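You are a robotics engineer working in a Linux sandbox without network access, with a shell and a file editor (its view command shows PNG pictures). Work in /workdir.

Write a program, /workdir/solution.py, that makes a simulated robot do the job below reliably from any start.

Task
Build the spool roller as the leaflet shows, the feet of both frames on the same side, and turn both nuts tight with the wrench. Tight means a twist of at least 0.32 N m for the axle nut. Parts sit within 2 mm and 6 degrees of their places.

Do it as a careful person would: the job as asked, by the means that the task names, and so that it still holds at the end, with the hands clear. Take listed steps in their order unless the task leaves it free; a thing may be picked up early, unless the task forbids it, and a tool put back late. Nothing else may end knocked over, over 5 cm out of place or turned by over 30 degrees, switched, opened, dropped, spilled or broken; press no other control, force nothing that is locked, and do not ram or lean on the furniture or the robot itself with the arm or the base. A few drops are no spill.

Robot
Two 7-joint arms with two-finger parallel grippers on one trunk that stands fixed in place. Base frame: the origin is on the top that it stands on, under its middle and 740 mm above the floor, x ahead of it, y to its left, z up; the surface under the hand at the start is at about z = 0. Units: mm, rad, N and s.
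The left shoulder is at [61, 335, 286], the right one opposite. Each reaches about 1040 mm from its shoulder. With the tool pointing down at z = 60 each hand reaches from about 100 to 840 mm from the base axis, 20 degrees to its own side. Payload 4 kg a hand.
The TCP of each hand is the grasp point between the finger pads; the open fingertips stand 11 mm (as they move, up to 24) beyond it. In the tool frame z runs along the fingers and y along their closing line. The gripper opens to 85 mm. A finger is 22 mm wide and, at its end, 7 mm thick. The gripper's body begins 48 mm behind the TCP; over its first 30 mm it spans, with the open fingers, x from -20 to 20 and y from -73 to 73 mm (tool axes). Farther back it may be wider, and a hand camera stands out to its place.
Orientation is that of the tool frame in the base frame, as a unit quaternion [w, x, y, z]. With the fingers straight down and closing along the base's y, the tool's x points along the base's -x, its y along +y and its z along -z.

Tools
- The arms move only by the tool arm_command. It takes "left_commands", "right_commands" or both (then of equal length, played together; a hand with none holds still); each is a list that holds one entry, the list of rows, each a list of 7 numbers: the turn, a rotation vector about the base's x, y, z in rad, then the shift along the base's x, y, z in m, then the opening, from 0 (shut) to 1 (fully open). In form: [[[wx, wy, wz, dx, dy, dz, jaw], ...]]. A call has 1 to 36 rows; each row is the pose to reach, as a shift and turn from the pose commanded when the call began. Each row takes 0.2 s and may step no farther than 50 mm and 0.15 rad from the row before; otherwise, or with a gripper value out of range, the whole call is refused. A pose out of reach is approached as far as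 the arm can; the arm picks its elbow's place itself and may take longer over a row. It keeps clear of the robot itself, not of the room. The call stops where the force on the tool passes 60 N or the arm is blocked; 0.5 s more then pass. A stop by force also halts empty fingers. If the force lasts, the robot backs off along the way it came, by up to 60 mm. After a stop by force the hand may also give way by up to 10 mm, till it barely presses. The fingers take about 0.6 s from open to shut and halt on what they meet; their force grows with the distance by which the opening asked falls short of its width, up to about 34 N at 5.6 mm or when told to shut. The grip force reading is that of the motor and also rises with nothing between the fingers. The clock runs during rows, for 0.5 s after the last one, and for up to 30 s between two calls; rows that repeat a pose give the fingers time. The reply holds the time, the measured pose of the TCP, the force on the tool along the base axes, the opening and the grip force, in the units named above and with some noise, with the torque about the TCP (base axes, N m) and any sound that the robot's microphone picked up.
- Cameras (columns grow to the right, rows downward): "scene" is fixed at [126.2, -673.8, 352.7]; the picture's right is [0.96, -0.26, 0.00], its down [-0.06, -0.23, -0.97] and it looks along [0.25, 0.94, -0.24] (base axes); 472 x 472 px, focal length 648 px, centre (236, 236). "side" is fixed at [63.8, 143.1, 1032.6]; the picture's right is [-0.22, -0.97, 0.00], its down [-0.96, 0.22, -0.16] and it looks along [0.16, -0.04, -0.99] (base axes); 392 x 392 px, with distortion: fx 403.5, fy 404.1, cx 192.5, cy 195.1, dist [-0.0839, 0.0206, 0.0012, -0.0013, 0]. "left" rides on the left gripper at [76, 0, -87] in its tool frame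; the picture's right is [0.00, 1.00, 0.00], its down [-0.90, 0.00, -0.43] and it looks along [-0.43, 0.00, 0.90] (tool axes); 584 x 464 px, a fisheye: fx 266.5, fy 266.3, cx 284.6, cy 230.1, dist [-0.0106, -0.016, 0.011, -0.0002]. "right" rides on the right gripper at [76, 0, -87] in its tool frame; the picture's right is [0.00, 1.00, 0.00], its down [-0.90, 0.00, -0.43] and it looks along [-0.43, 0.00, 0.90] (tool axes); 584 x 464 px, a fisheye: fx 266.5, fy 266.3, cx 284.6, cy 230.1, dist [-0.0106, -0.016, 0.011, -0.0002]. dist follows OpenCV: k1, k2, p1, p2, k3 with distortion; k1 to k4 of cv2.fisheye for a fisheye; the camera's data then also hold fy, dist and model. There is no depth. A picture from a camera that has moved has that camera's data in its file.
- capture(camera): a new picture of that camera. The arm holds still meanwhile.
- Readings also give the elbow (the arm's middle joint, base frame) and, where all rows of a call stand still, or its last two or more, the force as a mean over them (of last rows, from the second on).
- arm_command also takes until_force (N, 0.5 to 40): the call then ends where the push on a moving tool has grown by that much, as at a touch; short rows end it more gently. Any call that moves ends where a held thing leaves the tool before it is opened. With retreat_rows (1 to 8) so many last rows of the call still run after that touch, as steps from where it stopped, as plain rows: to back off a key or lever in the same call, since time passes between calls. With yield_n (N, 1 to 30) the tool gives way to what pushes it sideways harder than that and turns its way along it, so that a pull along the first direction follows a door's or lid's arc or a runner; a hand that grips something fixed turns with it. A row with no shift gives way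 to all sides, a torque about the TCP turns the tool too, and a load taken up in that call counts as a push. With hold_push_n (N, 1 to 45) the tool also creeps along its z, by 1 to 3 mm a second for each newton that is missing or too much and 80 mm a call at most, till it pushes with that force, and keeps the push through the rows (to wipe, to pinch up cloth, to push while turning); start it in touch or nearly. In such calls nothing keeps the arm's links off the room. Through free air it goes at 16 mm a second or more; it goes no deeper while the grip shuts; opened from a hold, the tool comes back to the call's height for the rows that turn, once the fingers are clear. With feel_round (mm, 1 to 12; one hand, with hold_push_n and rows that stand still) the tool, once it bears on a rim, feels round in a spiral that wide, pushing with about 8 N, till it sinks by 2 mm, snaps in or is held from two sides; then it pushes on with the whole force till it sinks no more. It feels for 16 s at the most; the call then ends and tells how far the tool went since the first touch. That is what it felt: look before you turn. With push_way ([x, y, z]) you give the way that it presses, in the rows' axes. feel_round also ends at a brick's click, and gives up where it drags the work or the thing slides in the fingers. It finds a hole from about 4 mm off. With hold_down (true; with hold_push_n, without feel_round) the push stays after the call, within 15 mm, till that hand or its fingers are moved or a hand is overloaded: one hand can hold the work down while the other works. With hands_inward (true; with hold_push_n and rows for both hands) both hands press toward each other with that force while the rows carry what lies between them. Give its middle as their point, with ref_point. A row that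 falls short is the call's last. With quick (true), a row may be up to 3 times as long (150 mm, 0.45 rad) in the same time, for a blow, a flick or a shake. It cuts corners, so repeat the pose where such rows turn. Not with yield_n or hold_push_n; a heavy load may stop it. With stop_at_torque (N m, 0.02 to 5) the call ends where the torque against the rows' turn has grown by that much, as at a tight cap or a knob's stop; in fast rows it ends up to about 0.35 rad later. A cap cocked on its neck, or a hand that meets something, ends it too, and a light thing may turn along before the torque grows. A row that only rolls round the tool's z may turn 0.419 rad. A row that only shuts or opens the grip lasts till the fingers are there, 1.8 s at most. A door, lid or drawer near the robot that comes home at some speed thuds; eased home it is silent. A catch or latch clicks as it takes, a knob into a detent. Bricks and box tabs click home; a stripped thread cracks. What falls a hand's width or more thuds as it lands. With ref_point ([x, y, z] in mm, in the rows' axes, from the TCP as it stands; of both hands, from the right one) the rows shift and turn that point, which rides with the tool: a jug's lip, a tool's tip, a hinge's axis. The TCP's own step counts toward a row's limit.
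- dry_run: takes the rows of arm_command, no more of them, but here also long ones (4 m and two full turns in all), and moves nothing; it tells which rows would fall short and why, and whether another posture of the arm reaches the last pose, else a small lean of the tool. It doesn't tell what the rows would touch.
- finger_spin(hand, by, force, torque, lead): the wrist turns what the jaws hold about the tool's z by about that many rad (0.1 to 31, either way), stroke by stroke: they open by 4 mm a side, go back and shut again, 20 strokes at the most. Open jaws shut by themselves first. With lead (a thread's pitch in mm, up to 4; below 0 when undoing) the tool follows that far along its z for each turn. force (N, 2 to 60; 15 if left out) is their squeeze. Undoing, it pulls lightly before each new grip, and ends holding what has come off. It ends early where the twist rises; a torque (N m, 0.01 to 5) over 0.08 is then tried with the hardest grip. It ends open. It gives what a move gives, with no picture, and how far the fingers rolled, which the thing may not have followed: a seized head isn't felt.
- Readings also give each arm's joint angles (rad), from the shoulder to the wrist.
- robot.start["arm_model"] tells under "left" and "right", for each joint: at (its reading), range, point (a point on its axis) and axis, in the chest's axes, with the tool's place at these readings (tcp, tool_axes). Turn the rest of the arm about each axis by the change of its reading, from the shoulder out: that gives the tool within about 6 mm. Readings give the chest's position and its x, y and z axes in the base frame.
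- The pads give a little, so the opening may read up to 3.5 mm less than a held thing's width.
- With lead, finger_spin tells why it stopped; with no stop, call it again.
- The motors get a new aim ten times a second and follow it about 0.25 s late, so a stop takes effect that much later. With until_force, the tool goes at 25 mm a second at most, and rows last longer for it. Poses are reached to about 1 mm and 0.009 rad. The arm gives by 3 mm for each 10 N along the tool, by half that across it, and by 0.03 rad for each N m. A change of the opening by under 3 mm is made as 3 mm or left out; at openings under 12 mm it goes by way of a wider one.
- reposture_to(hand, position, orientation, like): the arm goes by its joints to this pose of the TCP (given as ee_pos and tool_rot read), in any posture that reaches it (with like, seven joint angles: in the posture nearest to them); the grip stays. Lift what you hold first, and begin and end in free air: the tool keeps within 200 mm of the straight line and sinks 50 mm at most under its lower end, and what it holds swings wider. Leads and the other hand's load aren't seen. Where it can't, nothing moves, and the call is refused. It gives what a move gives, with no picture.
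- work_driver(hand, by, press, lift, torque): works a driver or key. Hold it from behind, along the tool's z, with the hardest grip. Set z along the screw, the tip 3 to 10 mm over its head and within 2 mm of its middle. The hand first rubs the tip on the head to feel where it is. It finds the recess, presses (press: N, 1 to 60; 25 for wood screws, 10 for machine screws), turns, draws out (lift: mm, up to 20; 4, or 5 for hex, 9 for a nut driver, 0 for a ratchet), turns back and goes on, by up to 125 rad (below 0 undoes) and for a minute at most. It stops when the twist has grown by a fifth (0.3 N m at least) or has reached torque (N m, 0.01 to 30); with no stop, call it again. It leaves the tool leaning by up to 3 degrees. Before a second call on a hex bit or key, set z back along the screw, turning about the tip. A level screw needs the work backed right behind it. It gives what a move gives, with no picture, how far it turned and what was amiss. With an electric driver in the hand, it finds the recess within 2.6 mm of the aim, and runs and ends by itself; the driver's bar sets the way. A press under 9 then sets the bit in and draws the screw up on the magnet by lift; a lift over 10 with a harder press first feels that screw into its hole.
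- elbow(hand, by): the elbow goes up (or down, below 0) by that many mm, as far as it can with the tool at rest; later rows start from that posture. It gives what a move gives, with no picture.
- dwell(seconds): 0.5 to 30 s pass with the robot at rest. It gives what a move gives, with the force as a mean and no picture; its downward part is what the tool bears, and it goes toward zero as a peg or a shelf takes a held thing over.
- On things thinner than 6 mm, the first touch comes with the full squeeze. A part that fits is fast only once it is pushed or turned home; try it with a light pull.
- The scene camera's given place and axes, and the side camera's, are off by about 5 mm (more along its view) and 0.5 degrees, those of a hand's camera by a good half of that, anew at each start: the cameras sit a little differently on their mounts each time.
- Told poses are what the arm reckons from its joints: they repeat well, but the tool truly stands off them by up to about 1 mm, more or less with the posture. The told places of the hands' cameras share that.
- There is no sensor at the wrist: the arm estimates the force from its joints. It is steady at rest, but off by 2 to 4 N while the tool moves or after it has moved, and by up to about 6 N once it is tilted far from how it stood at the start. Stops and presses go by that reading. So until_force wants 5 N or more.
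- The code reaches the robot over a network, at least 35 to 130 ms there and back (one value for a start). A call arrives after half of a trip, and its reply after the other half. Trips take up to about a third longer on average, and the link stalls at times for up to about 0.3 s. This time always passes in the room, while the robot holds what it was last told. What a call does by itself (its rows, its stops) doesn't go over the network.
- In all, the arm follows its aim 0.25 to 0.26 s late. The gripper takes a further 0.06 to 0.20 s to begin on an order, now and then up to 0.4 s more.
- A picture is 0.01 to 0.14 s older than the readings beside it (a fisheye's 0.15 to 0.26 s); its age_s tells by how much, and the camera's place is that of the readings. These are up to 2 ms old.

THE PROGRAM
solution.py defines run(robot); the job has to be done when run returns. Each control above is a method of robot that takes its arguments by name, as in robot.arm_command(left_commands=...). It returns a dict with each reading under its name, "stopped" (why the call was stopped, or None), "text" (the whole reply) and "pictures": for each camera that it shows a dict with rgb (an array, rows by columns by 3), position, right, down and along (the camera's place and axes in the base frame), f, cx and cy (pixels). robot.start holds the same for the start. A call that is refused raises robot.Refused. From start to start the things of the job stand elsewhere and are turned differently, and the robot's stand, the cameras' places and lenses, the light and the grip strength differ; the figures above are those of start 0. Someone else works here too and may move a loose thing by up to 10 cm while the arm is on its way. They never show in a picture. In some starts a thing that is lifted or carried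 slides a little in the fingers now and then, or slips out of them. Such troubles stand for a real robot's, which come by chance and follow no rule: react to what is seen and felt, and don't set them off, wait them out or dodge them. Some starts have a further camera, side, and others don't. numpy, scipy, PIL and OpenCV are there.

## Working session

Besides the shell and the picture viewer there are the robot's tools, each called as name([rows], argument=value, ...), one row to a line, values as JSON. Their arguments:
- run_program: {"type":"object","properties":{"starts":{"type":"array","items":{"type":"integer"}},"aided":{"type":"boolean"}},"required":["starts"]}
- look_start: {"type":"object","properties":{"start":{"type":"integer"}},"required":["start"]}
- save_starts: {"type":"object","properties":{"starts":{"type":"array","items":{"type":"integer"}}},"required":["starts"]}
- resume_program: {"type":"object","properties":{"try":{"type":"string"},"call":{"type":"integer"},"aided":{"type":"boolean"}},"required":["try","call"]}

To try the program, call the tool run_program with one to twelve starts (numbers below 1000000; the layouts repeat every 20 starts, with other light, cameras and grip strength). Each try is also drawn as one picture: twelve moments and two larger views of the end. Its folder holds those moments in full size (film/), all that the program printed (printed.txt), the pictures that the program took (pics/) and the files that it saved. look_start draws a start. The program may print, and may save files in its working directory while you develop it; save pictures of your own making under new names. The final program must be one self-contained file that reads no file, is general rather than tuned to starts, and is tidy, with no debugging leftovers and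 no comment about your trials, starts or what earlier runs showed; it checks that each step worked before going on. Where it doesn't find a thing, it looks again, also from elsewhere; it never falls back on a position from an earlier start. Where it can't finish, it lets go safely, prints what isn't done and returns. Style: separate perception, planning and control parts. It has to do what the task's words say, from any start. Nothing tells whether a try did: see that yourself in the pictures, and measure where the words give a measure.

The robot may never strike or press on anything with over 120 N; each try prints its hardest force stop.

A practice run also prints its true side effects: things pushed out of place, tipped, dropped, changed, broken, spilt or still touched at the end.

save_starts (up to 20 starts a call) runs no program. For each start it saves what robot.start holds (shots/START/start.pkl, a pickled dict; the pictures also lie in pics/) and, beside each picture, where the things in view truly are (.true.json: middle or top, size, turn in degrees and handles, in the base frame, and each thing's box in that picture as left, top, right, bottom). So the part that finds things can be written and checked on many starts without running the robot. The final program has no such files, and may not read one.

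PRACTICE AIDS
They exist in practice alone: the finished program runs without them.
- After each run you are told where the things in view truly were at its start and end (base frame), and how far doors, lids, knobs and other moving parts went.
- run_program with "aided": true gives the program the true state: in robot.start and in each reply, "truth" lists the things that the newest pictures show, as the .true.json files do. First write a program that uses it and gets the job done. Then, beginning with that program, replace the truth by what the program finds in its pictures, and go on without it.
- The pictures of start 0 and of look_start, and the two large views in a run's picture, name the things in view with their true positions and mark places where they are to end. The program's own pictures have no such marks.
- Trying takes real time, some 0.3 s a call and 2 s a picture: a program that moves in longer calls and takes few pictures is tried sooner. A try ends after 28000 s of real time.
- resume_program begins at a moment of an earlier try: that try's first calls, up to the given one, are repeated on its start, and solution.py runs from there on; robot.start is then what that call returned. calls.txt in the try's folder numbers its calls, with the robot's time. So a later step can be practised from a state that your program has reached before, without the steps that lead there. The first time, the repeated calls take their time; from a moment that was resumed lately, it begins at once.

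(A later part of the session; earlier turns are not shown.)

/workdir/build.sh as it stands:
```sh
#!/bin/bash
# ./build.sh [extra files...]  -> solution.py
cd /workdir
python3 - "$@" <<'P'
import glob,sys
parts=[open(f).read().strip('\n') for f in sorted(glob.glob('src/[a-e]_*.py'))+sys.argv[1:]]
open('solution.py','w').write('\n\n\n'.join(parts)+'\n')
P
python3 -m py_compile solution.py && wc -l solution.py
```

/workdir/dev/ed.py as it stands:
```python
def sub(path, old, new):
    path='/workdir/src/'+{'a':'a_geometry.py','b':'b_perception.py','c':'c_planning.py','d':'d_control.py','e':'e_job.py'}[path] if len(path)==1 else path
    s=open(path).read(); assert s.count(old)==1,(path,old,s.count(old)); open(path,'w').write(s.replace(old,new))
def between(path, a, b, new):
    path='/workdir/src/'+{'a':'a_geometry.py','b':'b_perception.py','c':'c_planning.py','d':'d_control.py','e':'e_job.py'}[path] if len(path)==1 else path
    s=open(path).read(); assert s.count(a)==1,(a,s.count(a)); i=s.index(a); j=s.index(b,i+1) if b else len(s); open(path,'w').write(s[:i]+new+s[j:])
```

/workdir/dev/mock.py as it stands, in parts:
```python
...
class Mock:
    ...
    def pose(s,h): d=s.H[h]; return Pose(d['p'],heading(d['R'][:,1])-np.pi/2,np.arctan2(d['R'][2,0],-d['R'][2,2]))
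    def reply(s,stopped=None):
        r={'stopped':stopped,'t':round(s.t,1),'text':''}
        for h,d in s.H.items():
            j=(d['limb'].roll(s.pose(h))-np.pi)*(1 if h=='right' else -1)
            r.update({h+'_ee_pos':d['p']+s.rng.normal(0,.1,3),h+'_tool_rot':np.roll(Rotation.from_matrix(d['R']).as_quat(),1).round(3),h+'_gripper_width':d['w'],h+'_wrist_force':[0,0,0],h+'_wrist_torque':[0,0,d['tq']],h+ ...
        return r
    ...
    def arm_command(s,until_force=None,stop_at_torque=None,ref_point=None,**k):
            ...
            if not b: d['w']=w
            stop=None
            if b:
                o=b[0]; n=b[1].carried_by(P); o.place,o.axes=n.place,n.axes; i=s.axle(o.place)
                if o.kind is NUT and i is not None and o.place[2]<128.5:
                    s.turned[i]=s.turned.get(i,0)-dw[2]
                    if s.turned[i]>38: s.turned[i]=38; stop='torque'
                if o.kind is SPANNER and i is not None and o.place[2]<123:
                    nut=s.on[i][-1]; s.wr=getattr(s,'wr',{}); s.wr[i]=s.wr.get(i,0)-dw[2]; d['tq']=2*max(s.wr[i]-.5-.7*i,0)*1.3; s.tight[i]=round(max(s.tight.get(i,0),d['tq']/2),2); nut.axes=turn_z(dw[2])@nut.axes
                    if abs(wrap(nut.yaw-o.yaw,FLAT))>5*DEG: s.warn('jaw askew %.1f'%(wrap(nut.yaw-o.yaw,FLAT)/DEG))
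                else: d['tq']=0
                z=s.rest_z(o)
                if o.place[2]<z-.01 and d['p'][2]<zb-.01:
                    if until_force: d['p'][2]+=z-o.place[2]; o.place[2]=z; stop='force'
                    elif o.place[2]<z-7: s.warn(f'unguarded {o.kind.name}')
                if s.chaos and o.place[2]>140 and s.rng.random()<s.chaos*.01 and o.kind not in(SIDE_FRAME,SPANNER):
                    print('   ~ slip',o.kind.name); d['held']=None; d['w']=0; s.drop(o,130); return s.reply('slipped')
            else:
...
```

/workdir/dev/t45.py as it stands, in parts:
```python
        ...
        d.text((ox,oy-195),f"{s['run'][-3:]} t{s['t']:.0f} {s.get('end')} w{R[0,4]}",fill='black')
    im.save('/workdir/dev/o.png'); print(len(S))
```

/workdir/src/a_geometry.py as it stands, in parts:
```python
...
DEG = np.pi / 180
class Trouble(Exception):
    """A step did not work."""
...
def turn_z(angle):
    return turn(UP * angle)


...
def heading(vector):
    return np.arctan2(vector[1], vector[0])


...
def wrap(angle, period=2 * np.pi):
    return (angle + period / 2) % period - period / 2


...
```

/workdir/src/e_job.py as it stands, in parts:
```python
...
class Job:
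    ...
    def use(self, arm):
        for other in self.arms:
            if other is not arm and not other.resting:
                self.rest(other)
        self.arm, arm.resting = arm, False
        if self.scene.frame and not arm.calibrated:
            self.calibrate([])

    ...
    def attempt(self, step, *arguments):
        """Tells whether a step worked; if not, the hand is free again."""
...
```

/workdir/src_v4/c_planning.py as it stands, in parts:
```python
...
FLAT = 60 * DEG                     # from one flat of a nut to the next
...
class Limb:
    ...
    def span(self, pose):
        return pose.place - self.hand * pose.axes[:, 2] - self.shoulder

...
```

```bash
cd /workdir && cat > /tmp/p3.py <<'E'
import sys; sys.path.insert(0,'/workdir/dev')
from ed import *
M='/workdir/dev/mock.py'
sub(M,"[0]*6+[j]","[heading(d['limb'].span(s.pose(h)))*(1 if h=='right' else -1)]+[0]*5+[j]")
sub(M,"s.wr[i]=s.wr.get(i,0)-dw[2]; d['tq']=2*max(s.wr[i]-.5-.7*i,0)*1.3; s.tight[i]=round(max(s.tight.get(i,0),d['tq']/2),2); nut.axes=turn_z(dw[2])@nut.axes","e=wrap(nut.yaw-o.yaw,FLAT); mv=min(max(e-.045,0),.45+.7*i-s.wr.get(i,0)); s.wr[i]=s.wr.get(i,0)+mv; nut.axes=turn_z(-mv)@nut.axes; d['tq']=(e>.044)*.5*s.wr[i]/(.45+.7*i)+8*max(e-mv-.045,0); s.tight[i]=round(s.wr[i]/(.45+.7*i),2)")
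sub(M,"FLAT))>5*DEG: s.warn","FLAT))>8*DEG: s.warn")
E
python3 /tmp/p3.py; ./build.sh; cd dev; (python3 mock.py 4 11 | cut -c1-500) & (python3 mock.py 6 13 | cut -c1-500); wait
```

```text
2135 solution.py
== layout 6
Trying again: found no way to reach the part on the axle.
The spool roller is built and both nuts are tight.
   r:spac h0.3 r:spac/-8 h0.5 r:bear h91.4 r:bear h91.2 r:roll h22.2 l:roll h0.3 l:roll h0.7 l:bear/-8 h28.8 l:bear/-8 h28.7 l:spac h0.3 l:spac h0.2 l:side h0.5 l:nut l:nut l:span
   t 1125 calls 562 pics 111 cpu 79 [[26, 34, 65, 96, 104, 112, 120], [26, 34, 65, 96, 104, 112, 120]] {0: np.float64(1.0), 1: np.float64(1.0)}
== layout 13
The spool roller is built and both nuts are tight.
   r:spac h0.5 r:spac/-8 h0.7 r:bear h91.4 r:bear h91.4 r:roll h0.4 r:roll h0.6 r:bear h28.9 r:bear h28.7 r:spac h0.2 r:spac h0.2 r:side h1.1 l:nut l:nut l:span
   t 1069 calls 540 pics 108 cpu 74 [[26, 34, 65, 96, 104, 112, 120], [26, 34, 65, 96, 104, 112, 120]] {0: np.float64(1.0), 1: np.float64(1.0)}
== layout 4
The spool roller is built and both nuts are tight.
   r:spac h0.1 r:spac h0.1 r:bear h91.4 r:bear h91.6 l:roll h0.6 l:roll h0.7 l:bear h28.9 l:bear/-8 h28.6 r:spac h-0.1 r:spac h0.3 r:side h0.5 l:nut l:nut l:span
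   t 1103 calls 543 pics 108 cpu 78 [[26, 34, 65, 96, 104, 112, 120], [26, 34, 65, 96, 104, 112, 120]] {0: np.float64(1.0), 1: np.float64(1.0)}
== layout 11
The spool roller is built and both nuts are tight.
   r:spac h0.3 r:spac h0.0 r:bear h91.3 r:bear h91.2 r:roll h0.3 r:roll* r:roll*/-36 r:roll h0.5 r:bear h28.7 r:bear h28.8 r:spac h0.1 r:spac h-0.0 r:side/24 h0.6 r:nut r:nut*/16 r:nut r:span/8
   t 1127 calls 558 pics 103 cpu 79 [[26, 34, 65, 96, 104, 112, 120], [26, 34, 65, 96, 104, 112, 120]] {0: np.float64(1.0), 1: np.float64(1.0)}
```

```bash
cd /workdir && cat > dev/y5.py <<'E'
def _b(self):
    if not any(self.attempt(self.survey, arm) for arm in self.arms * 2): raise Trouble('survey')
    self.use(self.arms[1])
Job.build = _b
E
./build.sh dev/z_dev.py dev/y5.py
```

```text
2251 solution.py
```

run_program(starts=[165,166,159], aided=true)

```text
start 165: the program ran to its end; ended at 105 s after 64 calls; force stops 0; side effects: none; picture: runs/015_start165/film.png
truly, at the start (base frame, mm): axle spacer middle [255.0, 257.0, 18.0], turned -79.0 degrees; axle spacer middle [241.0, -28.0, 18.0], turned -2.0 degrees; skate bearing middle [290.0, 278.0, 23.0], turned -90.0 degrees; skate bearing middle [290.0, 228.0, 23.0], turned -90.0 degrees; flanged roller middle [449.0, 118.0, 17.0], turned -91.0 degrees; axle spacer middle [175.0, -98.0, 4.0], turned -114.0 degrees; axle spacer middle [231.0, -78.0, 18.0], turned -167.0 degrees; skate bearing middle [290.0, 178.0, 23.0], turned -90.0 degrees; skate bearing middle [290.0, 128.0, 23.0], turned -90.0 degrees; flanged roller middle [402.0, -64.0, 48.0], turned -175.0 degrees; side frame middle [371.0, -190.0, 28.0], turned -90.0 degrees; axle nut middle [305.0, -140.0, 25.0],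 turned -90.0 degrees; axle nut middle [305.0, -195.0, 25.0], turned -90.0 degrees; roller leaflet middle [583.0, 25.0, 133.0], turned -91.0 degrees; spanner middle [237.0, -185.0, 28.0], turned -90.0 degrees; axle frame middle [296.0, 10.0, 70.0], turned -90.0 degrees
truly, at the end (base frame, mm): axle spacer middle [255.0, 257.0, 18.0], turned -79.0 degrees; axle spacer middle [241.0, -28.0, 18.0], turned -2.0 degrees; skate bearing middle [290.0, 278.0, 23.0], turned -90.0 degrees; skate bearing middle [290.0, 228.0, 23.0], turned -90.0 degrees; flanged roller middle [449.0, 118.0, 17.0], turned -91.0 degrees; axle spacer middle [175.0, -98.0, 4.0], turned -114.0 degrees; axle spacer middle [231.0, -78.0, 18.0], turned -167.0 degrees; skate bearing middle [290.0, 178.0, 23.0], turned -90.0 degrees; skate bearing middle [290.0, 128.0, 23.0], turned -90.0 degrees; flanged roller middle [402.0, -64.0, 48.0], turned -175.0 degrees; side frame middle [371.0, -190.0, 28.0], turned -90.0 degrees; axle nut middle [305.0, -140.0, 25.0], turned -90.0 degrees; axle nut middle [305.0, -195.0, 25.0], turned -90.0 degrees
SQUARE0.1 found14 The spool roller is built and both nuts are tight. t=105 wall=103

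start 166: the program ran to its end; ended at 119 s after 67 calls; force stops 0; side effects: none; picture: runs/015_start166/film.png
truly, at the start (base frame, mm): axle spacer middle [172.0, -98.0, 18.0], turned 147.0 degrees; axle spacer middle [183.0, -51.0, 18.0], turned 23.0 degrees; skate bearing middle [240.0, 178.0, 23.0], turned -90.0 degrees; skate bearing middle [240.0, 128.0, 23.0], turned -90.0 degrees; flanged roller middle [388.0, 175.0, 34.0], turned 28.0 degrees; axle spacer middle [150.0, -168.0, 18.0], turned -178.0 degrees; axle spacer middle [200.0, -14.0, 18.0], turned -23.0 degrees; skate bearing middle [240.0, 78.0, 23.0], turned -90.0 degrees; skate bearing middle [240.0, 28.0, 23.0], turned -90.0 degrees; flanged roller middle [306.0, -163.0, 48.0], turned 17.0 degrees; side frame middle [321.0, -290.0, 28.0], turned -90.0 degrees; axle nut middle [255.0, -240.0, 25.0], turned -90.0 degrees; axle nut middle [255.0, -295.0, 25.0], turned -90.0 degrees; roller leaflet middle [536.0, -69.0, 133.0], turned -88.0 degrees; spanner middle [187.0, -285.0, 28.0], turned -90.0 degrees; axle frame middle [246.0, -90.0, 70.0], turned -90.0 degrees
truly, at the end (base frame, mm): axle spacer middle [172.0, -98.0, 18.0], turned 147.0 degrees; axle spacer middle [183.0, -51.0, 18.0], turned 23.0 degrees; skate bearing middle [240.0, 178.0, 23.0], turned -90.0 degrees; skate bearing middle [240.0, 128.0, 23.0], turned -90.0 degrees; flanged roller middle [388.0, 175.0, 34.0], turned 28.0 degrees; axle spacer middle [150.0, -168.0, 18.0], turned -178.0 degrees; axle spacer middle [200.0, -14.0, 18.0], turned -23.0 degrees; skate bearing middle [240.0, 78.0, 23.0], turned -90.0 degrees; skate bearing middle [240.0, 28.0, 23.0], turned -90.0 degrees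; flanged roller middle [306.0, -163.0, 48.0], turned 17.0 degrees; side frame middle [321.0, -290.0, 28.0], turned -90.0 degrees; axle nut middle [255.0, -240.0, 25.0], turned -90.0 degrees; axle nut middle [255.0, -295.0, 25.0], turned -90.0 degrees
SQUARE0.1 found14 The spool roller is built and both nuts are tight. t=119 wall=116

start 159: the program ran to its end; ended at 102 s after 64 calls; force stops 0; side effects: none; picture: runs/015_start159/film.png
truly, at the start (base frame, mm): axle spacer middle [185.0, 249.0, 4.0], turned 171.0 degrees; axle spacer middle [259.0, 134.0, 18.0], turned 87.0 degrees; skate bearing middle [290.0, 278.0, 23.0], turned -90.0 degrees; skate bearing middle [290.0, 228.0, 23.0], turned -90.0 degrees; flanged roller middle [411.0, 93.0, 48.0], turned 0.0 degrees; axle spacer middle [206.0, -6.0, 18.0], turned 40.0 degrees; axle spacer middle [190.0, 99.0, 6.0], turned -90.0 degrees; skate bearing middle [290.0, 178.0, 23.0], turned -90.0 degrees; skate bearing middle [290.0, 128.0, 23.0], turned -90.0 degrees; flanged roller middle [408.0, 191.0, 48.0], turned 175.0 degrees; side frame middle [371.0, -190.0, 28.0], turned -90.0 degrees; axle nut middle [305.0, -140.0, 25.0], turned -90.0 degrees; axle nut middle [305.0, -195.0, 25.0], turned -90.0 degrees; axle frame middle [296.0, 10.0, 70.0], turned -90.0 degrees; roller leaflet middle [554.0, 7.0, 133.0], turned -89.0 degrees; roller kit board middle [305.0, 10.0, 13.0], turned -90.0 degrees
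truly, at the end (base frame, mm): axle spacer middle [185.0, 249.0, 4.0], turned 171.0 degrees; axle spacer middle [259.0, 134.0, 18.0], turned 87.0 degrees; skate bearing middle [290.0, 278.0, 23.0], turned -90.0 degrees; skate bearing middle [290.0, 228.0, 23.0], turned -90.0 degrees; flanged roller middle [411.0, 93.0, 48.0], turned 0.0 degrees; axle spacer middle [206.0, -6.0, 18.0], turned 40.0 degrees; axle spacer middle [190.0, 99.0, 6.0], turned -90.0 degrees; skate bearing middle [290.0, 178.0, 23.0], turned -90.0 degrees; skate bearing middle [290.0, 128.0, 23.0], turned -90.0 degrees; flanged roller middle [408.0, 191.0, 48.0], turned 175.0 degrees; side frame middle [371.0, -190.0, 28.0], turned -90.0 degrees; axle nut middle [305.0, -140.0, 25.0], turned -90.0 degrees; axle nut middle [305.0, -195.0, 25.0], turned -90.0 degrees
SQUARE0.0 found14 The spool roller is built and both nuts are tight. t=102 wall=105
```

```bash
cd /workdir && ./build.sh dev/z_dev.py && rm -rf src_v5 && cp -r src src_v5
```

```text
2245 solution.py
```

run_program(starts=[176,177,178,179,180,181,182,183,184,185,186,187], aided=true)

```text
start 176: the program ran to its end; ended at 511 s after 322 calls; force stops 0; side effects: none; picture: runs/016_start176/film.png
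truly, at the start (base frame, mm): axle spacer middle [181.0, -37.0, 18.0], turned -156.0 degrees; axle spacer middle [177.0, -78.0, 18.0], turned 117.0 degrees; skate bearing middle [240.0, 228.0, 23.0], turned -90.0 degrees; skate bearing middle [240.0, 178.0, 23.0], turned -90.0 degrees; flanged roller middle [308.0, -70.0, 48.0], turned -170.0 degrees; axle spacer middle [120.0, 230.0, 4.0], turned -111.0 degrees; axle spacer middle [181.0, -129.0, 18.0], turned -127.0 degrees; skate bearing middle [240.0, 128.0, 23.0], turned -90.0 degrees; skate bearing middle [240.0, 78.0, 23.0], turned -90.0 degrees; flanged roller middle [356.0, 100.0, 48.0], turned 165.0 degrees; side frame middle [321.0, -240.0, 28.0], turned -90.0 degrees; axle nut middle [255.0, -190.0, 25.0], turned -90.0 degrees; axle nut middle [255.0, -245.0, 25.0], turned -90.0 degrees; roller leaflet middle [512.0, -2.0, 133.0], turned -86.0 degrees; axle frame middle [246.0, -40.0, 70.0], turned -90.0 degrees; roller kit board middle [255.0, -40.0, 13.0], turned -90.0 degrees
truly, at the end (base frame, mm): skate bearing middle [255.0, -90.0, 96.0], turned -120.0 degrees; skate bearing middle [255.0, 9.0, 96.0], turned -105.0 degrees; flanged roller middle [255.0, 10.0, 65.0], turned 175.0 degrees; axle spacer middle [120.0, 230.0, 4.0], turned -111.0 degrees; axle spacer middle [255.0, 9.0, 104.0], turned -156.0 degrees; skate bearing middle [255.0, -90.0, 33.0], turned -120.0 degrees; skate bearing middle [255.0, 10.0, 33.0], turned -105.0 degrees; flanged roller middle [255.0, -90.0, 65.0], turned 135.0 degrees; side frame middle [321.0, -240.0, 28.0], turned -90.0 degrees; axle nut middle [255.0, -190.0, 25.0], turned -90.0 degrees; axle nut middle [255.0, -245.0, 25.0], turned -90.0 degrees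; axle frame middle [246.0, -40.0, 70.0], turned -90.0 degrees; roller kit board middle [255.0, -40.0, 13.0], turned -90.0 degrees; roller leaflet middle [512.0, -2.0, 133.0], turned -86.0 degrees; spanner middle [187.0, -235.0, 28.0], turned -90.0 degrees
found14 |rspac h-0.2 |rspac HAND6.3 h-0.2 |rbear h91.2 f-0.4 |rbear HAND1.7 h91.2 f-0.6 |lroll h-1.6 f-0.6 |lroll h-0.4 f-0.5 |lbear/-8 h28.1 f-0.5 |rbear h28.0 f-0.4 |rspac/-8 h0.8 [found no way past the robot's own body] [found no way past the robot's own body] [found no way past the robot's own body] [found no way past the robot's own body] [found no way past the robot's own body] [found no way past the robot's own body] ABORT t=510 wall=888

start 177: the program ran to its end; ended at 1111 s after 564 calls; force stops 0; side effects: none; picture: runs/016_start177/film.png
truly, at the start (base frame, mm): axle spacer middle [230.0, 280.0, 18.0], turned -90.0 degrees; axle spacer middle [206.0, 115.0, 18.0], turned 168.0 degrees; skate bearing middle [290.0, 278.0, 23.0], turned -90.0 degrees; skate bearing middle [290.0, 228.0, 23.0], turned -90.0 degrees; flanged roller middle [402.0, 108.0, 48.0], turned 37.0 degrees; axle spacer middle [200.0, -34.0, 18.0], turned 39.0 degrees; axle spacer middle [247.0, 29.0, 18.0], turned -17.0 degrees; skate bearing middle [290.0, 178.0, 23.0], turned -90.0 degrees; skate bearing middle [290.0, 128.0, 23.0], turned -90.0 degrees; flanged roller middle [368.0, -77.0, 48.0], turned -3.0 degrees; side frame middle [371.0, -190.0, 28.0], turned -90.0 degrees; axle nut middle [305.0, -140.0, 25.0], turned -90.0 degrees; axle nut middle [305.0, -195.0, 25.0], turned -90.0 degrees; roller leaflet middle [550.0, 84.0, 133.0], turned -93.0 degrees; axle frame middle [296.0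, 10.0, 70.0], turned -90.0 degrees; roller kit board middle [305.0, 10.0, 13.0], turned -90.0 degrees
truly, at the end (base frame, mm): axle spacer middle [304.0, -40.0, 104.0], turned -121.0 degrees; skate bearing middle [304.0, -40.0, 96.0], turned -121.0 degrees; skate bearing middle [305.0, 61.0, 96.0], turned -106.0 degrees; flanged roller middle [305.0, 60.0, 65.0], turned 21.0 degrees; skate bearing middle [304.0, -40.0, 33.0], turned -120.0 degrees; skate bearing middle [305.0, 60.0, 33.0], turned -89.0 degrees; flanged roller middle [304.0, -40.0, 65.0], turned -4.0 degrees; side frame middle [296.0, 10.0, 111.0], turned -91.0 degrees; axle nut middle [305.0, 60.0, 120.0], turned 44.0 degrees; axle nut middle [304.0, -40.0, 120.0], turned -15.0 degrees
found14 |rspac h1.0 |rspac h0.6 |rbear h90.0 f-0.1 |rbear h90.3 f-0.4 |rroll h-0.5 f-0.1 |rroll h-1.3 f-0.4 |rbear h24.8 f-0.3 |rbear h24.3 f-0.2 |rspac h- h7.3 f-1.7 |rspac h1.1 |rside h0.4 |rnut n6.5 spin37 n3.4 spin21S n0.5 |rnut n6.9 spin39 n3.4 spin21S n0.1 |lspan TIGHT0.80 TIGHT0.88 The spool roller is built and both nuts are tight. t=1111 wall=5308

start 178: the program ran to its end; ended at 1111 s after 575 calls; force stops 0; side effects: none; picture: runs/016_start178/film.png
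truly, at the start (base frame, mm): axle spacer middle [238.0, 170.0, 18.0], turned -47.0 degrees; axle spacer middle [259.0, 320.0, 4.0], turned 173.0 degrees; skate bearing middle [290.0, 278.0, 23.0], turned -90.0 degrees; skate bearing middle [290.0, 228.0, 23.0], turned -90.0 degrees; flanged roller middle [341.0, 190.0, 48.0], turned -125.0 degrees; axle spacer middle [234.0, 124.0, 18.0], turned -158.0 degrees; axle spacer middle [256.0, 206.0, 18.0], turned 90.0 degrees; skate bearing middle [290.0, 178.0, 23.0], turned -90.0 degrees; skate bearing middle [290.0, 128.0, 23.0], turned -90.0 degrees; flanged roller middle [401.0, 49.0, 48.0], turned -122.0 degrees; side frame middle [371.0, -190.0, 28.0], turned -90.0 degrees; axle nut middle [305.0, -140.0, 25.0], turned -90.0 degrees; axle nut middle [305.0, -195.0, 25.0], turned -90.0 degrees; roller leaflet middle [583.0, -6.0, 133.0], turned -86.0 degrees; axle frame middle [296.0, 10.0, 70.0], turned -90.0 degrees; roller kit board middle [305.0, 10.0, 13.0], turned -90.0 degrees
truly, at the end (base frame, mm): axle spacer middle [304.0, -40.0, 26.0], turned -55.0 degrees; axle spacer middle [304.0, -39.0, 104.0], turned 139.0 degrees; skate bearing middle [304.0, -39.0, 96.0], turned -122.0 degrees; skate bearing middle [307.0, 61.0, 96.0], turned -107.0 degrees; flanged roller middle [304.0, -39.0, 65.0], turned -141.0 degrees; skate bearing middle [304.0, -39.0, 33.0], turned -122.0 degrees; skate bearing middle [307.0, 61.0, 33.0], turned -76.0 degrees; flanged roller middle [307.0, 61.0, 65.0], turned -123.0 degrees; side frame middle [296.0, 11.0, 111.0], turned -92.0 degrees; axle nut middle [307.0, 61.0, 120.0], turned 44.0 degrees; axle nut middle [304.0, -39.0, 120.0], turned 44.0 degrees
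found14 |rspac h0.5 |rspac PROBE1.3 h-0.7 |rbear h88.5 f-0.1 |rbear h87.2 f-0.0 |rroll h-1.6 f0.3 |rroll h-0.2 f-0.1 |rbear h24.9 f0.3 |rbear h28.1 f0.3 |rspac h- h6.6 f-0.3 |rspac HAND1.8 h- h6.3 f-0.2 |rside h0.8 |rnut n7.3 spin41 n4.2 spin25S n1.1 |rnut n7.3 spin41 n4.0 spin24S n0.8 |lspan TIGHT0.75 TIGHT0.79 The spool roller is built and both nuts are tight. t=1111 wall=5417

start 179: the program ran to its end; ended at 1147 s after 586 calls; force stops 0; side effects: none; picture: runs/016_start179/film.png
truly, at the start (base frame, mm): axle spacer middle [185.0, 249.0, 4.0], turned 171.0 degrees; axle spacer middle [259.0, 134.0, 18.0], turned 87.0 degrees; skate bearing middle [290.0, 278.0, 23.0], turned -90.0 degrees; skate bearing middle [290.0, 228.0, 23.0], turned -90.0 degrees; flanged roller middle [411.0, 93.0, 48.0], turned 0.0 degrees; axle spacer middle [206.0, -6.0, 18.0], turned 40.0 degrees; axle spacer middle [190.0, 99.0, 6.0], turned -90.0 degrees; skate bearing middle [290.0, 178.0, 23.0], turned -90.0 degrees; skate bearing middle [290.0, 128.0, 23.0], turned -90.0 degrees; flanged roller middle [408.0, 191.0, 48.0], turned 175.0 degrees; side frame middle [371.0, -190.0, 28.0], turned -90.0 degrees; axle nut middle [305.0, -140.0, 25.0], turned -90.0 degrees; axle nut middle [305.0, -195.0, 25.0], turned -90.0 degrees; roller leaflet middle [554.0, 7.0, 133.0], turned -89.0 degrees; axle frame middle [296.0, 10.0, 70.0], turned -90.0 degrees; roller kit board middle [305.0, 10.0, 13.0], turned -90.0 degrees
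truly, at the end (base frame, mm): skate bearing middle [305.0, -40.0, 96.0], turned -107.0 degrees; skate bearing middle [309.0, 59.0, 96.0], turned -107.0 degrees; flanged roller middle [309.0, 59.0, 65.0], turned -1.0 degrees; skate bearing middle [305.0, -41.0, 33.0], turned -106.0 degrees; skate bearing middle [309.0, 59.0, 33.0], turned -91.0 degrees; flanged roller middle [305.0, -40.0, 65.0], turned 174.0 degrees; side frame middle [298.0, 10.0, 111.0], turned -92.0 degrees; axle nut middle [308.0, 59.0, 120.0], turned 163.0 degrees; axle nut middle [305.0, -41.0, 120.0], turned 42.0 degrees
found14 |rspac h-0.3 |rspac h0.9 |rbear h91.6 f-0.3 |rbear h86.5 f0.0 |rroll h-1.1 f-0.3 |rroll h-0.2 f-0.4 |rbear h28.1 f-0.3 |rbear h29.7 f-0.0 |rspac* |rspac h3.1 f-0.5 |rspac h-0.6 |rside h1.4 |rnut n6.9 spin39 n3.5 spin22S n0.5 |rnut n7.1 spin40 n3.5 spin22S n0.5 |lspan TIGHT0.80 TIGHT0.71 The spool roller is built and both nuts are tight. t=1146 wall=4654

start 180: the program ran to its end; ended at 1210 s after 590 calls; force stops 0; side effects: none; picture: runs/016_start180/film.png
truly, at the start (base frame, mm): axle spacer middle [191.0, 289.0, 6.0], turned 90.0 degrees; axle spacer middle [209.0, 186.0, 18.0], turned 121.0 degrees; skate bearing middle [290.0, 378.0, 23.0], turned -90.0 degrees; skate bearing middle [290.0, 328.0, 23.0], turned -90.0 degrees; flanged roller middle [346.0, 262.0, 48.0], turned -43.0 degrees; axle spacer middle [190.0, 319.0, 6.0], turned 89.0 degrees; axle spacer middle [240.0, 161.0, 18.0], turned 140.0 degrees; skate bearing middle [290.0, 278.0, 23.0], turned -90.0 degrees; skate bearing middle [290.0, 228.0, 23.0], turned -90.0 degrees; flanged roller middle [353.0, 96.0, 48.0], turned -175.0 degrees; side frame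 middle [371.0, -90.0, 28.0], turned -90.0 degrees; axle nut middle [305.0, -40.0, 25.0], turned -90.0 degrees; axle nut middle [305.0, -95.0, 25.0], turned -90.0 degrees; axle frame middle [296.0, 110.0, 70.0], turned -90.0 degrees; roller leaflet middle [558.0, 167.0, 133.0], turned -84.0 degrees; spanner middle [237.0, -85.0, 28.0], turned -90.0 degrees
truly, at the end (base frame, mm): axle spacer middle [305.0, 164.0, 104.0], turned 152.0 degrees; axle spacer middle [301.0, 64.0, 26.0], turned 118.0 degrees; skate bearing middle [301.0, 64.0, 96.0], turned -92.0 degrees; skate bearing middle [305.0, 164.0, 96.0], turned -107.0 degrees; flanged roller middle [301.0, 64.0, 65.0], turned -46.0 degrees; axle spacer middle [302.0, 64.0, 104.0], turned 165.0 degrees; axle spacer middle [304.0, 164.0, 26.0], turned -175.0 degrees; skate bearing middle [301.0, 64.0, 33.0], turned -93.0 degrees; skate bearing middle [304.0, 164.0, 33.0], turned -75.0 degrees; flanged roller middle [304.0, 164.0, 65.0], turned -175.0 degrees; side frame middle [294.0, 114.0, 111.0], turned -92.0 degrees; axle nut middle [304.0, 164.0, 120.0], turned 58.0 degrees; axle nut middle [301.0, 64.0, 120.0], turned 43.0 degrees
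found14 |rspac h0.2 |rspac h0.7 |rbear h85.9 f-0.7 |rbear h87.4 f-0.4 |rroll h-0.0 f-0.6 |rroll h-0.8 f-0.6 |rbear/8 h27.1 f-0.6 |rbear/16 h28.3 f-0.5 |rspac* |rspac* |rspac h2.0 |rspac* |rspac* |rspac h6.9 f-0.8 |rside h0.5 |rnut HAND1.9 n6.5 spin37 n3.2 spin20S n0.3 |rnut n6.8 spin38 n3.4 spin21S n0.3 |rspan TIGHT0.90 TIGHT1.10 The spool roller is built and both nuts are tight. t=1210 wall=5330

start 181: the program ran to its end; ended at 1178 s after 605 calls; force stops 0; side effects: none; picture: runs/016_start181/film.png
truly, at the start (base frame, mm): axle spacer middle [139.0, 53.0, 6.0], turned 89.0 degrees; axle spacer middle [238.0, 359.0, 4.0], turned -46.0 degrees; skate bearing middle [240.0, 278.0, 23.0], turned -90.0 degrees; skate bearing middle [240.0, 228.0, 23.0], turned -90.0 degrees; flanged roller middle [298.0, 284.0, 48.0], turned -46.0 degrees; axle spacer middle [192.0, -42.0, 18.0], turned 154.0 degrees; axle spacer middle [174.0, -11.0, 18.0], turned -19.0 degrees; skate bearing middle [240.0, 178.0, 23.0], turned -90.0 degrees; skate bearing middle [240.0, 128.0, 23.0], turned -90.0 degrees; flanged roller middle [337.0, -64.0, 48.0], turned -14.0 degrees; side frame middle [321.0, -190.0, 28.0], turned -90.0 degrees; axle nut middle [255.0, -140.0, 25.0], turned -90.0 degrees; axle nut middle [255.0, -195.0, 25.0], turned -90.0 degrees; roller leaflet middle [504.0, -71.0, 133.0], turned -92.0 degrees; spanner middle [187.0, -185.0, 28.0], turned -90.0 degrees; axle frame middle [246.0, 10.0, 70.0], turned -90.0 degrees
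truly, at the end (base frame, mm): skate bearing middle [253.0, -39.0, 96.0], turned -122.0 degrees; skate bearing middle [257.0, 61.0, 96.0], turned -107.0 degrees; flanged roller middle [253.0, -39.0, 65.0], turned -62.0 degrees; skate bearing middle [253.0, -39.0, 33.0], turned -122.0 degrees; skate bearing middle [257.0, 61.0, 33.0], turned -93.0 degrees; flanged roller middle [257.0, 61.0, 65.0], turned -16.0 degrees; side frame middle [246.0, 12.0, 111.0], turned -92.0 degrees; axle nut middle [257.0, 61.0, 120.0], turned 57.0 degrees; axle nut middle [253.0, -39.0, 120.0], turned 42.0 degrees
found14 |rspac h0.9 |rspac h-0.8 |rbear h91.1 f-0.4 |rbear h90.3 f-0.5 |rroll h-0.1 f-0.8 |rroll h-0.5 f-0.7 |rbear h22.1 f-0.6 |rbear h21.4 f-0.5 |rspac* |rspac* |rspac h1.0 |rspac/8 h1.3 |rside h0.5 |rnut HAND1.9 n6.9 spin39 n3.7 spin23 n0.2 spin5S n0.1 |lnut n6.4 spin36 n3.1 spin20S n0.1 |lspan TIGHT0.83 TIGHT0.84 The spool roller is built and both nuts are tight. t=1178 wall=5315

start 182: the program ran to its end; ended at 1224 s after 617 calls; force stops 0; side effects: none; picture: runs/016_start182/film.png
truly, at the start (base frame, mm): axle spacer middle [237.0, -15.0, 18.0], turned 179.0 degrees; axle spacer middle [188.0, -18.0, 4.0], turned 135.0 degrees; skate bearing middle [290.0, 178.0, 23.0], turned -90.0 degrees; skate bearing middle [290.0, 128.0, 23.0], turned -90.0 degrees; flanged roller middle [383.0, -106.0, 48.0], turned 142.0 degrees; axle spacer middle [250.0, -167.0, 18.0], turned 110.0 degrees; axle spacer middle [356.0, 215.0, 6.0], turned 0.0 degrees; skate bearing middle [290.0, 78.0, 23.0], turned -90.0 degrees; skate bearing middle [290.0, 28.0, 23.0], turned -90.0 degrees; flanged roller middle [392.0, 89.0, 48.0], turned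 -61.0 degrees; side frame middle [371.0, -290.0, 28.0], turned -90.0 degrees; axle nut middle [305.0, -240.0, 25.0], turned -90.0 degrees; axle nut middle [305.0, -295.0, 25.0], turned -90.0 degrees; roller leaflet middle [549.0, -185.0, 133.0], turned -95.0 degrees; axle frame middle [296.0, -90.0, 70.0], turned -90.0 degrees; spanner middle [237.0, -285.0, 28.0], turned -90.0 degrees
truly, at the end (base frame, mm): axle spacer middle [307.0, -38.0, 104.0], turned 132.0 degrees; skate bearing middle [304.0, -138.0, 96.0], turned -122.0 degrees; skate bearing middle [307.0, -38.0, 96.0], turned -119.0 degrees; flanged roller middle [307.0, -38.0, 65.0], turned 141.0 degrees; skate bearing middle [304.0, -138.0, 33.0], turned -121.0 degrees; skate bearing middle [307.0, -38.0, 33.0], turned -122.0 degrees; flanged roller middle [304.0, -138.0, 65.0], turned -77.0 degrees; side frame middle [296.0, -88.0, 111.0], turned -92.0 degrees; axle nut middle [307.0, -38.0, 120.0], turned 58.0 degrees; axle nut middle [304.0, -138.0, 120.0], turned 42.0 degrees
found14 |rspac [the fingers missed the spacer] |rspac h0.1 |rspac/-8 HAND3.1 h0.4 |rbear h90.9 f-0.4 |rbear h85.0 f-0.3 |rroll h-1.2 f-0.2 |rroll h-0.2 f-0.3 |rbear h24.9 f0.0 |rbear h30.3 f-0.2 |rspac h3.0 f-0.3 |rspac* |rspac h- h7.0 f-0.5 |rside h1.3 |lnut n7.3 spin40 n3.6 spin22S n0.8 |lnut n7.4 spin41 n3.8 spin23S n0.8 |lspan TIGHT0.86 TIGHT0.91 The spool roller is built and both nuts are tight. t=1224 wall=5851

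start 183: the program ran to its end; ended at 1178 s after 592 calls; force stops 0; side effects: none; picture: runs/016_start183/film.png
truly, at the start (base frame, mm): axle spacer middle [343.0, 367.0, 4.0], turned 148.0 degrees; axle spacer middle [158.0, 142.0, 18.0], turned -43.0 degrees; skate bearing middle [240.0, 328.0, 23.0], turned -90.0 degrees; skate bearing middle [240.0, 278.0, 23.0], turned -90.0 degrees; flanged roller middle [352.0, 95.0, 48.0], turned 59.0 degrees; axle spacer middle [152.0, -54.0, 18.0], turned -70.0 degrees; axle spacer middle [151.0, 57.0, 18.0], turned 41.0 degrees; skate bearing middle [240.0, 228.0, 23.0], turned -90.0 degrees; skate bearing middle [240.0, 178.0, 23.0], turned -90.0 degrees; flanged roller middle [401.0, 183.0, 17.0], turned 91.0 degrees; side frame middle [321.0, -140.0, 28.0], turned -90.0 degrees; axle nut middle [255.0, -90.0, 25.0], turned -90.0 degrees; axle nut middle [255.0, -145.0, 25.0], turned -90.0 degrees; roller leaflet middle [539.0, 123.0, 133.0], turned -88.0 degrees; axle frame middle [246.0, 60.0, 70.0], turned -90.0 degrees; roller kit board middle [255.0, 60.0, 13.0], turned -90.0 degrees
truly, at the end (base frame, mm): axle spacer middle [254.0, 109.0, 26.0], turned -32.0 degrees; skate bearing middle [251.0, 9.0, 96.0], turned -107.0 degrees; skate bearing middle [254.0, 109.0, 96.0], turned -92.0 degrees; flanged roller middle [254.0, 109.0, 65.0], turned 58.0 degrees; axle spacer middle [254.0, 109.0, 104.0], turned -84.0 degrees; axle spacer middle [251.0, 9.0, 26.0], turned 44.0 degrees; skate bearing middle [251.0, 9.0, 33.0], turned -105.0 degrees; skate bearing middle [254.0, 109.0, 33.0], turned -92.0 degrees; flanged roller middle [251.0, 9.0, 65.0], turned -1.0 degrees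; side frame middle [243.0, 59.0, 111.0], turned -92.0 degrees; axle nut middle [254.0, 109.0, 120.0], turned 59.0 degrees; axle nut middle [251.0, 9.0, 120.0], turned 59.0 degrees
found14 |rspac h0.0 |rspac h1.3 |rbear h86.2 f-0.3 |rbear PROBE1.3 h86.4 f-0.1 |rroll h-0.9 f-0.1 |rroll*/-30 |rroll h-1.0 f-0.3 |rbear h29.2 f-0.4 |rbear h28.4 f-0.4 |rspac h7.0 f-0.7 |rspac/16 h6.1 f-0.7 |rside h1.8 |rnut n6.6 spin37 n3.8 spin23S n0.4 |lnut n7.1 spin40 n3.4 spin21S n0.5 |lspan TIGHT0.79 TIGHT0.92 The spool roller is built and both nuts are tight. t=1178 wall=5256

start 184: the program ran to its end; ended at 1130 s after 582 calls; force stops 0; side effects: none; picture: runs/016_start184/film.png
truly, at the start (base frame, mm): axle spacer middle [358.0, 217.0, 4.0], turned -31.0 degrees; axle spacer middle [252.0, 0.0, 18.0], turned 68.0 degrees; skate bearing middle [290.0, 178.0, 23.0], turned -90.0 degrees; skate bearing middle [290.0, 128.0, 23.0], turned -90.0 degrees; flanged roller middle [379.0, 101.0, 48.0], turned -126.0 degrees; axle spacer middle [187.0, 108.0, 4.0], turned -19.0 degrees; axle spacer middle [186.0, 189.0, 4.0], turned -127.0 degrees; skate bearing middle [290.0, 78.0, 23.0], turned -90.0 degrees; skate bearing middle [290.0, 28.0, 23.0], turned -90.0 degrees; flanged roller middle [371.0, -144.0, 48.0], turned 125.0 degrees; side frame middle [371.0, -290.0, 28.0], turned -90.0 degrees; axle nut middle [305.0, -240.0, 25.0], turned -90.0 degrees; axle nut middle [305.0, -295.0, 25.0], turned -90.0 degrees; roller leaflet middle [563.0, -211.0, 133.0], turned -98.0 degrees; axle frame middle [296.0, -90.0, 70.0], turned -90.0 degrees; spanner middle [237.0, -285.0, 28.0], turned -90.0 degrees
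truly, at the end (base frame, mm): axle spacer middle [304.0, -140.0, 104.0], turned -61.0 degrees; skate bearing middle [304.0, -140.0, 96.0], turned -121.0 degrees; skate bearing middle [306.0, -40.0, 96.0], turned -106.0 degrees; flanged roller middle [304.0, -140.0, 65.0], turned -142.0 degrees; skate bearing middle [304.0, -140.0, 33.0], turned -104.0 degrees; skate bearing middle [306.0, -40.0, 33.0], turned -110.0 degrees; flanged roller middle [306.0, -40.0, 65.0], turned 153.0 degrees; side frame middle [296.0, -90.0, 111.0], turned -91.0 degrees; axle nut middle [306.0, -40.0, 120.0], turned 60.0 degrees; axle nut middle [304.0, -140.0, 120.0], turned 43.0 degrees
found14 |rspac h0.9 |rspac PROBE1.3 h0.1 |rbear h92.6 f0.1 |rbear h84.2 f-0.0 |rroll h-1.0 f-0.0 |rroll h-0.9 f0.1 |rbear h26.8 f-0.0 |rbear h21.0 f-0.0 |rspac h-0.2 |rspac h- h- h1.4 |rside h-0.1 |lnut n7.1 spin39 n3.8 spin23S n0.4 |lnut HAND1.7 n6.9 spin38 n3.7 spin22S n0.4 |lspan TIGHT0.83 TIGHT0.73 The spool roller is built and both nuts are tight. t=1130 wall=4889

start 185: the program ran to its end; ended at 558 s after 368 calls; force stops 0; side effects: none; picture: runs/016_start185/film.png
truly, at the start (base frame, mm): axle spacer middle [255.0, 257.0, 18.0], turned -79.0 degrees; axle spacer middle [241.0, -28.0, 18.0], turned -2.0 degrees; skate bearing middle [290.0, 278.0, 23.0], turned -90.0 degrees; skate bearing middle [290.0, 228.0, 23.0], turned -90.0 degrees; flanged roller middle [449.0, 118.0, 17.0], turned -91.0 degrees; axle spacer middle [175.0, -98.0, 4.0], turned -114.0 degrees; axle spacer middle [231.0, -78.0, 18.0], turned -167.0 degrees; skate bearing middle [290.0, 178.0, 23.0], turned -90.0 degrees; skate bearing middle [290.0, 128.0, 23.0], turned -90.0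 degrees; flanged roller middle [402.0, -64.0, 48.0], turned -175.0 degrees; side frame middle [371.0, -190.0, 28.0], turned -90.0 degrees; axle nut middle [305.0, -140.0, 25.0], turned -90.0 degrees; axle nut middle [305.0, -195.0, 25.0], turned -90.0 degrees; roller leaflet middle [583.0, 25.0, 133.0], turned -91.0 degrees; axle frame middle [296.0, 10.0, 70.0], turned -90.0 degrees; spanner middle [237.0, -185.0, 28.0], turned -90.0 degrees
truly, at the end (base frame, mm): axle spacer middle [305.0, 60.0, 104.0], turned -93.0 degrees; axle spacer middle [305.0, 59.0, 26.0], turned 31.0 degrees; skate bearing middle [305.0, -40.0, 96.0], turned -120.0 degrees; skate bearing middle [305.0, 60.0, 96.0], turned -105.0 degrees; flanged roller middle [305.0, 60.0, 65.0], turned 180.0 degrees; axle spacer middle [305.0, 59.0, 112.0], turned -159.0 degrees; axle spacer middle [304.0, -41.0, 26.0], turned -141.0 degrees; skate bearing middle [305.0, -40.0, 33.0], turned -120.0 degrees; skate bearing middle [305.0, 60.0, 33.0], turned -75.0 degrees; flanged roller middle [305.0, -41.0, 65.0], turned -161.0 degrees; side frame middle [371.0, -190.0, 28.0], turned -90.0 degrees; axle nut middle [305.0, -140.0, 25.0], turned -90.0 degrees; axle nut middle [305.0, -195.0, 25.0], turned -90.0 degrees; axle frame middle [296.0, 10.0, 70.0], turned -90.0 degrees; roller kit board middle [305.0, 10.0, 13.0], turned -90.0 degrees; roller leaflet middle [583.0, 25.0, 133.0], turned -91.0 degrees
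found14 |rspac h1.3 |rspac h0.9 |rbear h90.3 f0.0 |rbear h90.7 f-0.1 |rroll*/-36 |rroll h-1.0 f-0.3 |rroll h-0.9 f-0.3 |rbear h29.2 f-0.1 |rbear h28.3 f-0.3 |rspac h- h- h- |rspac/8 h8.4 f7.4 [the spacer is not down on its seat] h7.6 f7.2 [the spacer is not down on its seat] h6.6 f7.3 [the spacer is not down on its seat] h6.6 f6.9 [the spacer is not down on its seat] h5.3 f7.5 [the spacer is not down on its seat] h6.4 f7.2 [the spacer is not down on its seat] ABORT t=558 wall=1093

start 186: the program ran to its end; ended at 1178 s after 592 calls; force stops 0; side effects: none; picture: runs/016_start186/film.png
truly, at the start (base frame, mm): axle spacer middle [172.0, -98.0, 18.0], turned 147.0 degrees; axle spacer middle [183.0, -51.0, 18.0], turned 23.0 degrees; skate bearing middle [240.0, 178.0, 23.0], turned -90.0 degrees; skate bearing middle [240.0, 128.0, 23.0], turned -90.0 degrees; flanged roller middle [388.0, 175.0, 34.0], turned 28.0 degrees; axle spacer middle [150.0, -168.0, 18.0], turned -178.0 degrees; axle spacer middle [200.0, -14.0, 18.0], turned -23.0 degrees; skate bearing middle [240.0, 78.0, 23.0], turned -90.0 degrees; skate bearing middle [240.0, 28.0, 23.0], turned -90.0 degrees; flanged roller middle [306.0, -163.0, 48.0], turned 17.0 degrees; side frame middle [321.0, -290.0, 28.0], turned -90.0 degrees; axle nut middle [255.0, -240.0, 25.0], turned -90.0 degrees; axle nut middle [255.0, -295.0, 25.0], turned -90.0 degrees; roller leaflet middle [536.0, -69.0, 133.0], turned -88.0 degrees; teal t-shirt middle [242.0, -583.0, 44.0], its own corners (two of the hem, then the upper outer ends) [[250.0, -677.0, 3.0], [223.0, -573.0, 2.0], [371.0, -664.0, 12.0], [183.0, -652.0, 1.0]], the middle of its top edge [275.0, -473.0, 5.0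], 12% lying open; axle frame middle [246.0, -90.0, 70.0], turned -90.0 degrees
truly, at the end (base frame, mm): axle spacer middle [255.0, -140.0, 26.0], turned 110.0 degrees; skate bearing middle [255.0, -140.0, 96.0], turned -107.0 degrees; skate bearing middle [257.0, -40.0, 96.0], turned -106.0 degrees; flanged roller middle [255.0, -140.0, 65.0], turned -17.0 degrees; axle spacer middle [257.0, -40.0, 26.0], turned -1.0 degrees; skate bearing middle [255.0, -140.0, 33.0], turned -137.0 degrees; skate bearing middle [257.0, -40.0, 33.0], turned -103.0 degrees; flanged roller middle [257.0, -40.0, 65.0], turned 30.0 degrees; side frame middle [247.0, -90.0, 111.0], turned -91.0 degrees; axle nut middle [257.0, -40.0, 120.0], turned 44.0 degrees; axle nut middle [255.0, -140.0, 120.0], turned -17.0 degrees
found14 |rspac h0.5 |rspac/-8 h0.9 |rbear h84.8 f-0.2 |rbear h84.9 [found no way to reach the part on the axle] |rroll h29.4 f-0.0 |lroll h-0.3 f-0.2 |lroll h0.1 f-0.0 |lbear/-8 h29.0 f-0.3 |lbear/-8 h19.7 f0.0 |lspac h2.7 f-0.4 |lspac/-8 h- h3.6 f-0.8 |lside h1.2 |lnut n7.0 spin39 n3.8 spin23S n0.6 |lnut n7.0 spin39 n3.7 spin22S n0.5 |lspan TIGHT1.10 TIGHT0.86 The spool roller is built and both nuts are tight. t=1178 wall=5590

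start 187: the program ran to its end; ended at 1168 s after 604 calls; force stops 0; side effects: none; picture: runs/016_start187/film.png
truly, at the start (base frame, mm): axle spacer middle [309.0, 345.0, 18.0], turned -71.0 degrees; axle spacer middle [189.0, 341.0, 18.0], turned 157.0 degrees; skate bearing middle [240.0, 328.0, 23.0], turned -90.0 degrees; skate bearing middle [240.0, 278.0, 23.0], turned -90.0 degrees; flanged roller middle [398.0, 50.0, 23.0], turned 124.0 degrees; axle spacer middle [176.0, -40.0, 18.0], turned 128.0 degrees; axle spacer middle [168.0, -72.0, 18.0], turned 92.0 degrees; skate bearing middle [240.0, 228.0, 23.0], turned -90.0 degrees; skate bearing middle [240.0, 178.0, 23.0], turned -90.0 degrees; flanged roller middle [335.0, 213.0, 48.0], turned -66.0 degrees; side frame middle [321.0, -140.0, 28.0], turned -90.0 degrees; axle nut middle [255.0, -90.0, 25.0], turned -90.0 degrees; axle nut middle [255.0, -145.0, 25.0], turned -90.0 degrees; roller leaflet middle [527.0, 75.0, 133.0], turned -90.0 degrees; axle frame middle [246.0, 60.0, 70.0], turned -90.0 degrees; roller kit board middle [255.0, 60.0, 13.0], turned -90.0 degrees
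truly, at the end (base frame, mm): axle spacer middle [250.0, 7.0, 104.0], turned -85.0 degrees; axle spacer middle [255.0, 106.0, 104.0], turned 141.0 degrees; skate bearing middle [250.0, 7.0, 96.0], turned -108.0 degrees; skate bearing middle [254.0, 107.0, 96.0], turned -92.0 degrees; flanged roller middle [250.0, 6.0, 65.0], turned -91.0 degrees; axle spacer middle [254.0, 106.0, 26.0], turned -175.0 degrees; skate bearing middle [250.0, 7.0, 33.0], turned -108.0 degrees; skate bearing middle [254.0, 107.0, 33.0], turned -92.0 degrees; flanged roller middle [254.0, 106.0, 65.0], turned -68.0 degrees; side frame middle [243.0, 57.0, 111.0], turned -93.0 degrees; axle nut middle [254.0, 106.0, 120.0], turned 57.0 degrees; axle nut middle [250.0, 7.0, 120.0], turned 58.0 degrees
found14 |rspac h1.0 |rspac/-8 h1.3 |rbear h90.4 f-0.3 |rbear h83.0 f-0.2 |rroll h0.1 f-0.0 |rroll* |rroll*/-24 |rroll h0.1 f-0.2 |rbear h26.9 f-0.2 |rbear h28.7 f-0.3 |rspac PROBE1.3 h- h6.1 f-0.4 |rspac/8 h3.9 f-0.3 |rside h1.1 |rnut n7.0 spin39 n3.8 spin23S n0.4 |lnut HAND1.8 n7.2 spin40 n3.7 spin23S n0.6 |lspan TIGHT0.71 TIGHT0.94 The spool roller is built and both nuts are tight. t=1168 wall=4801
```

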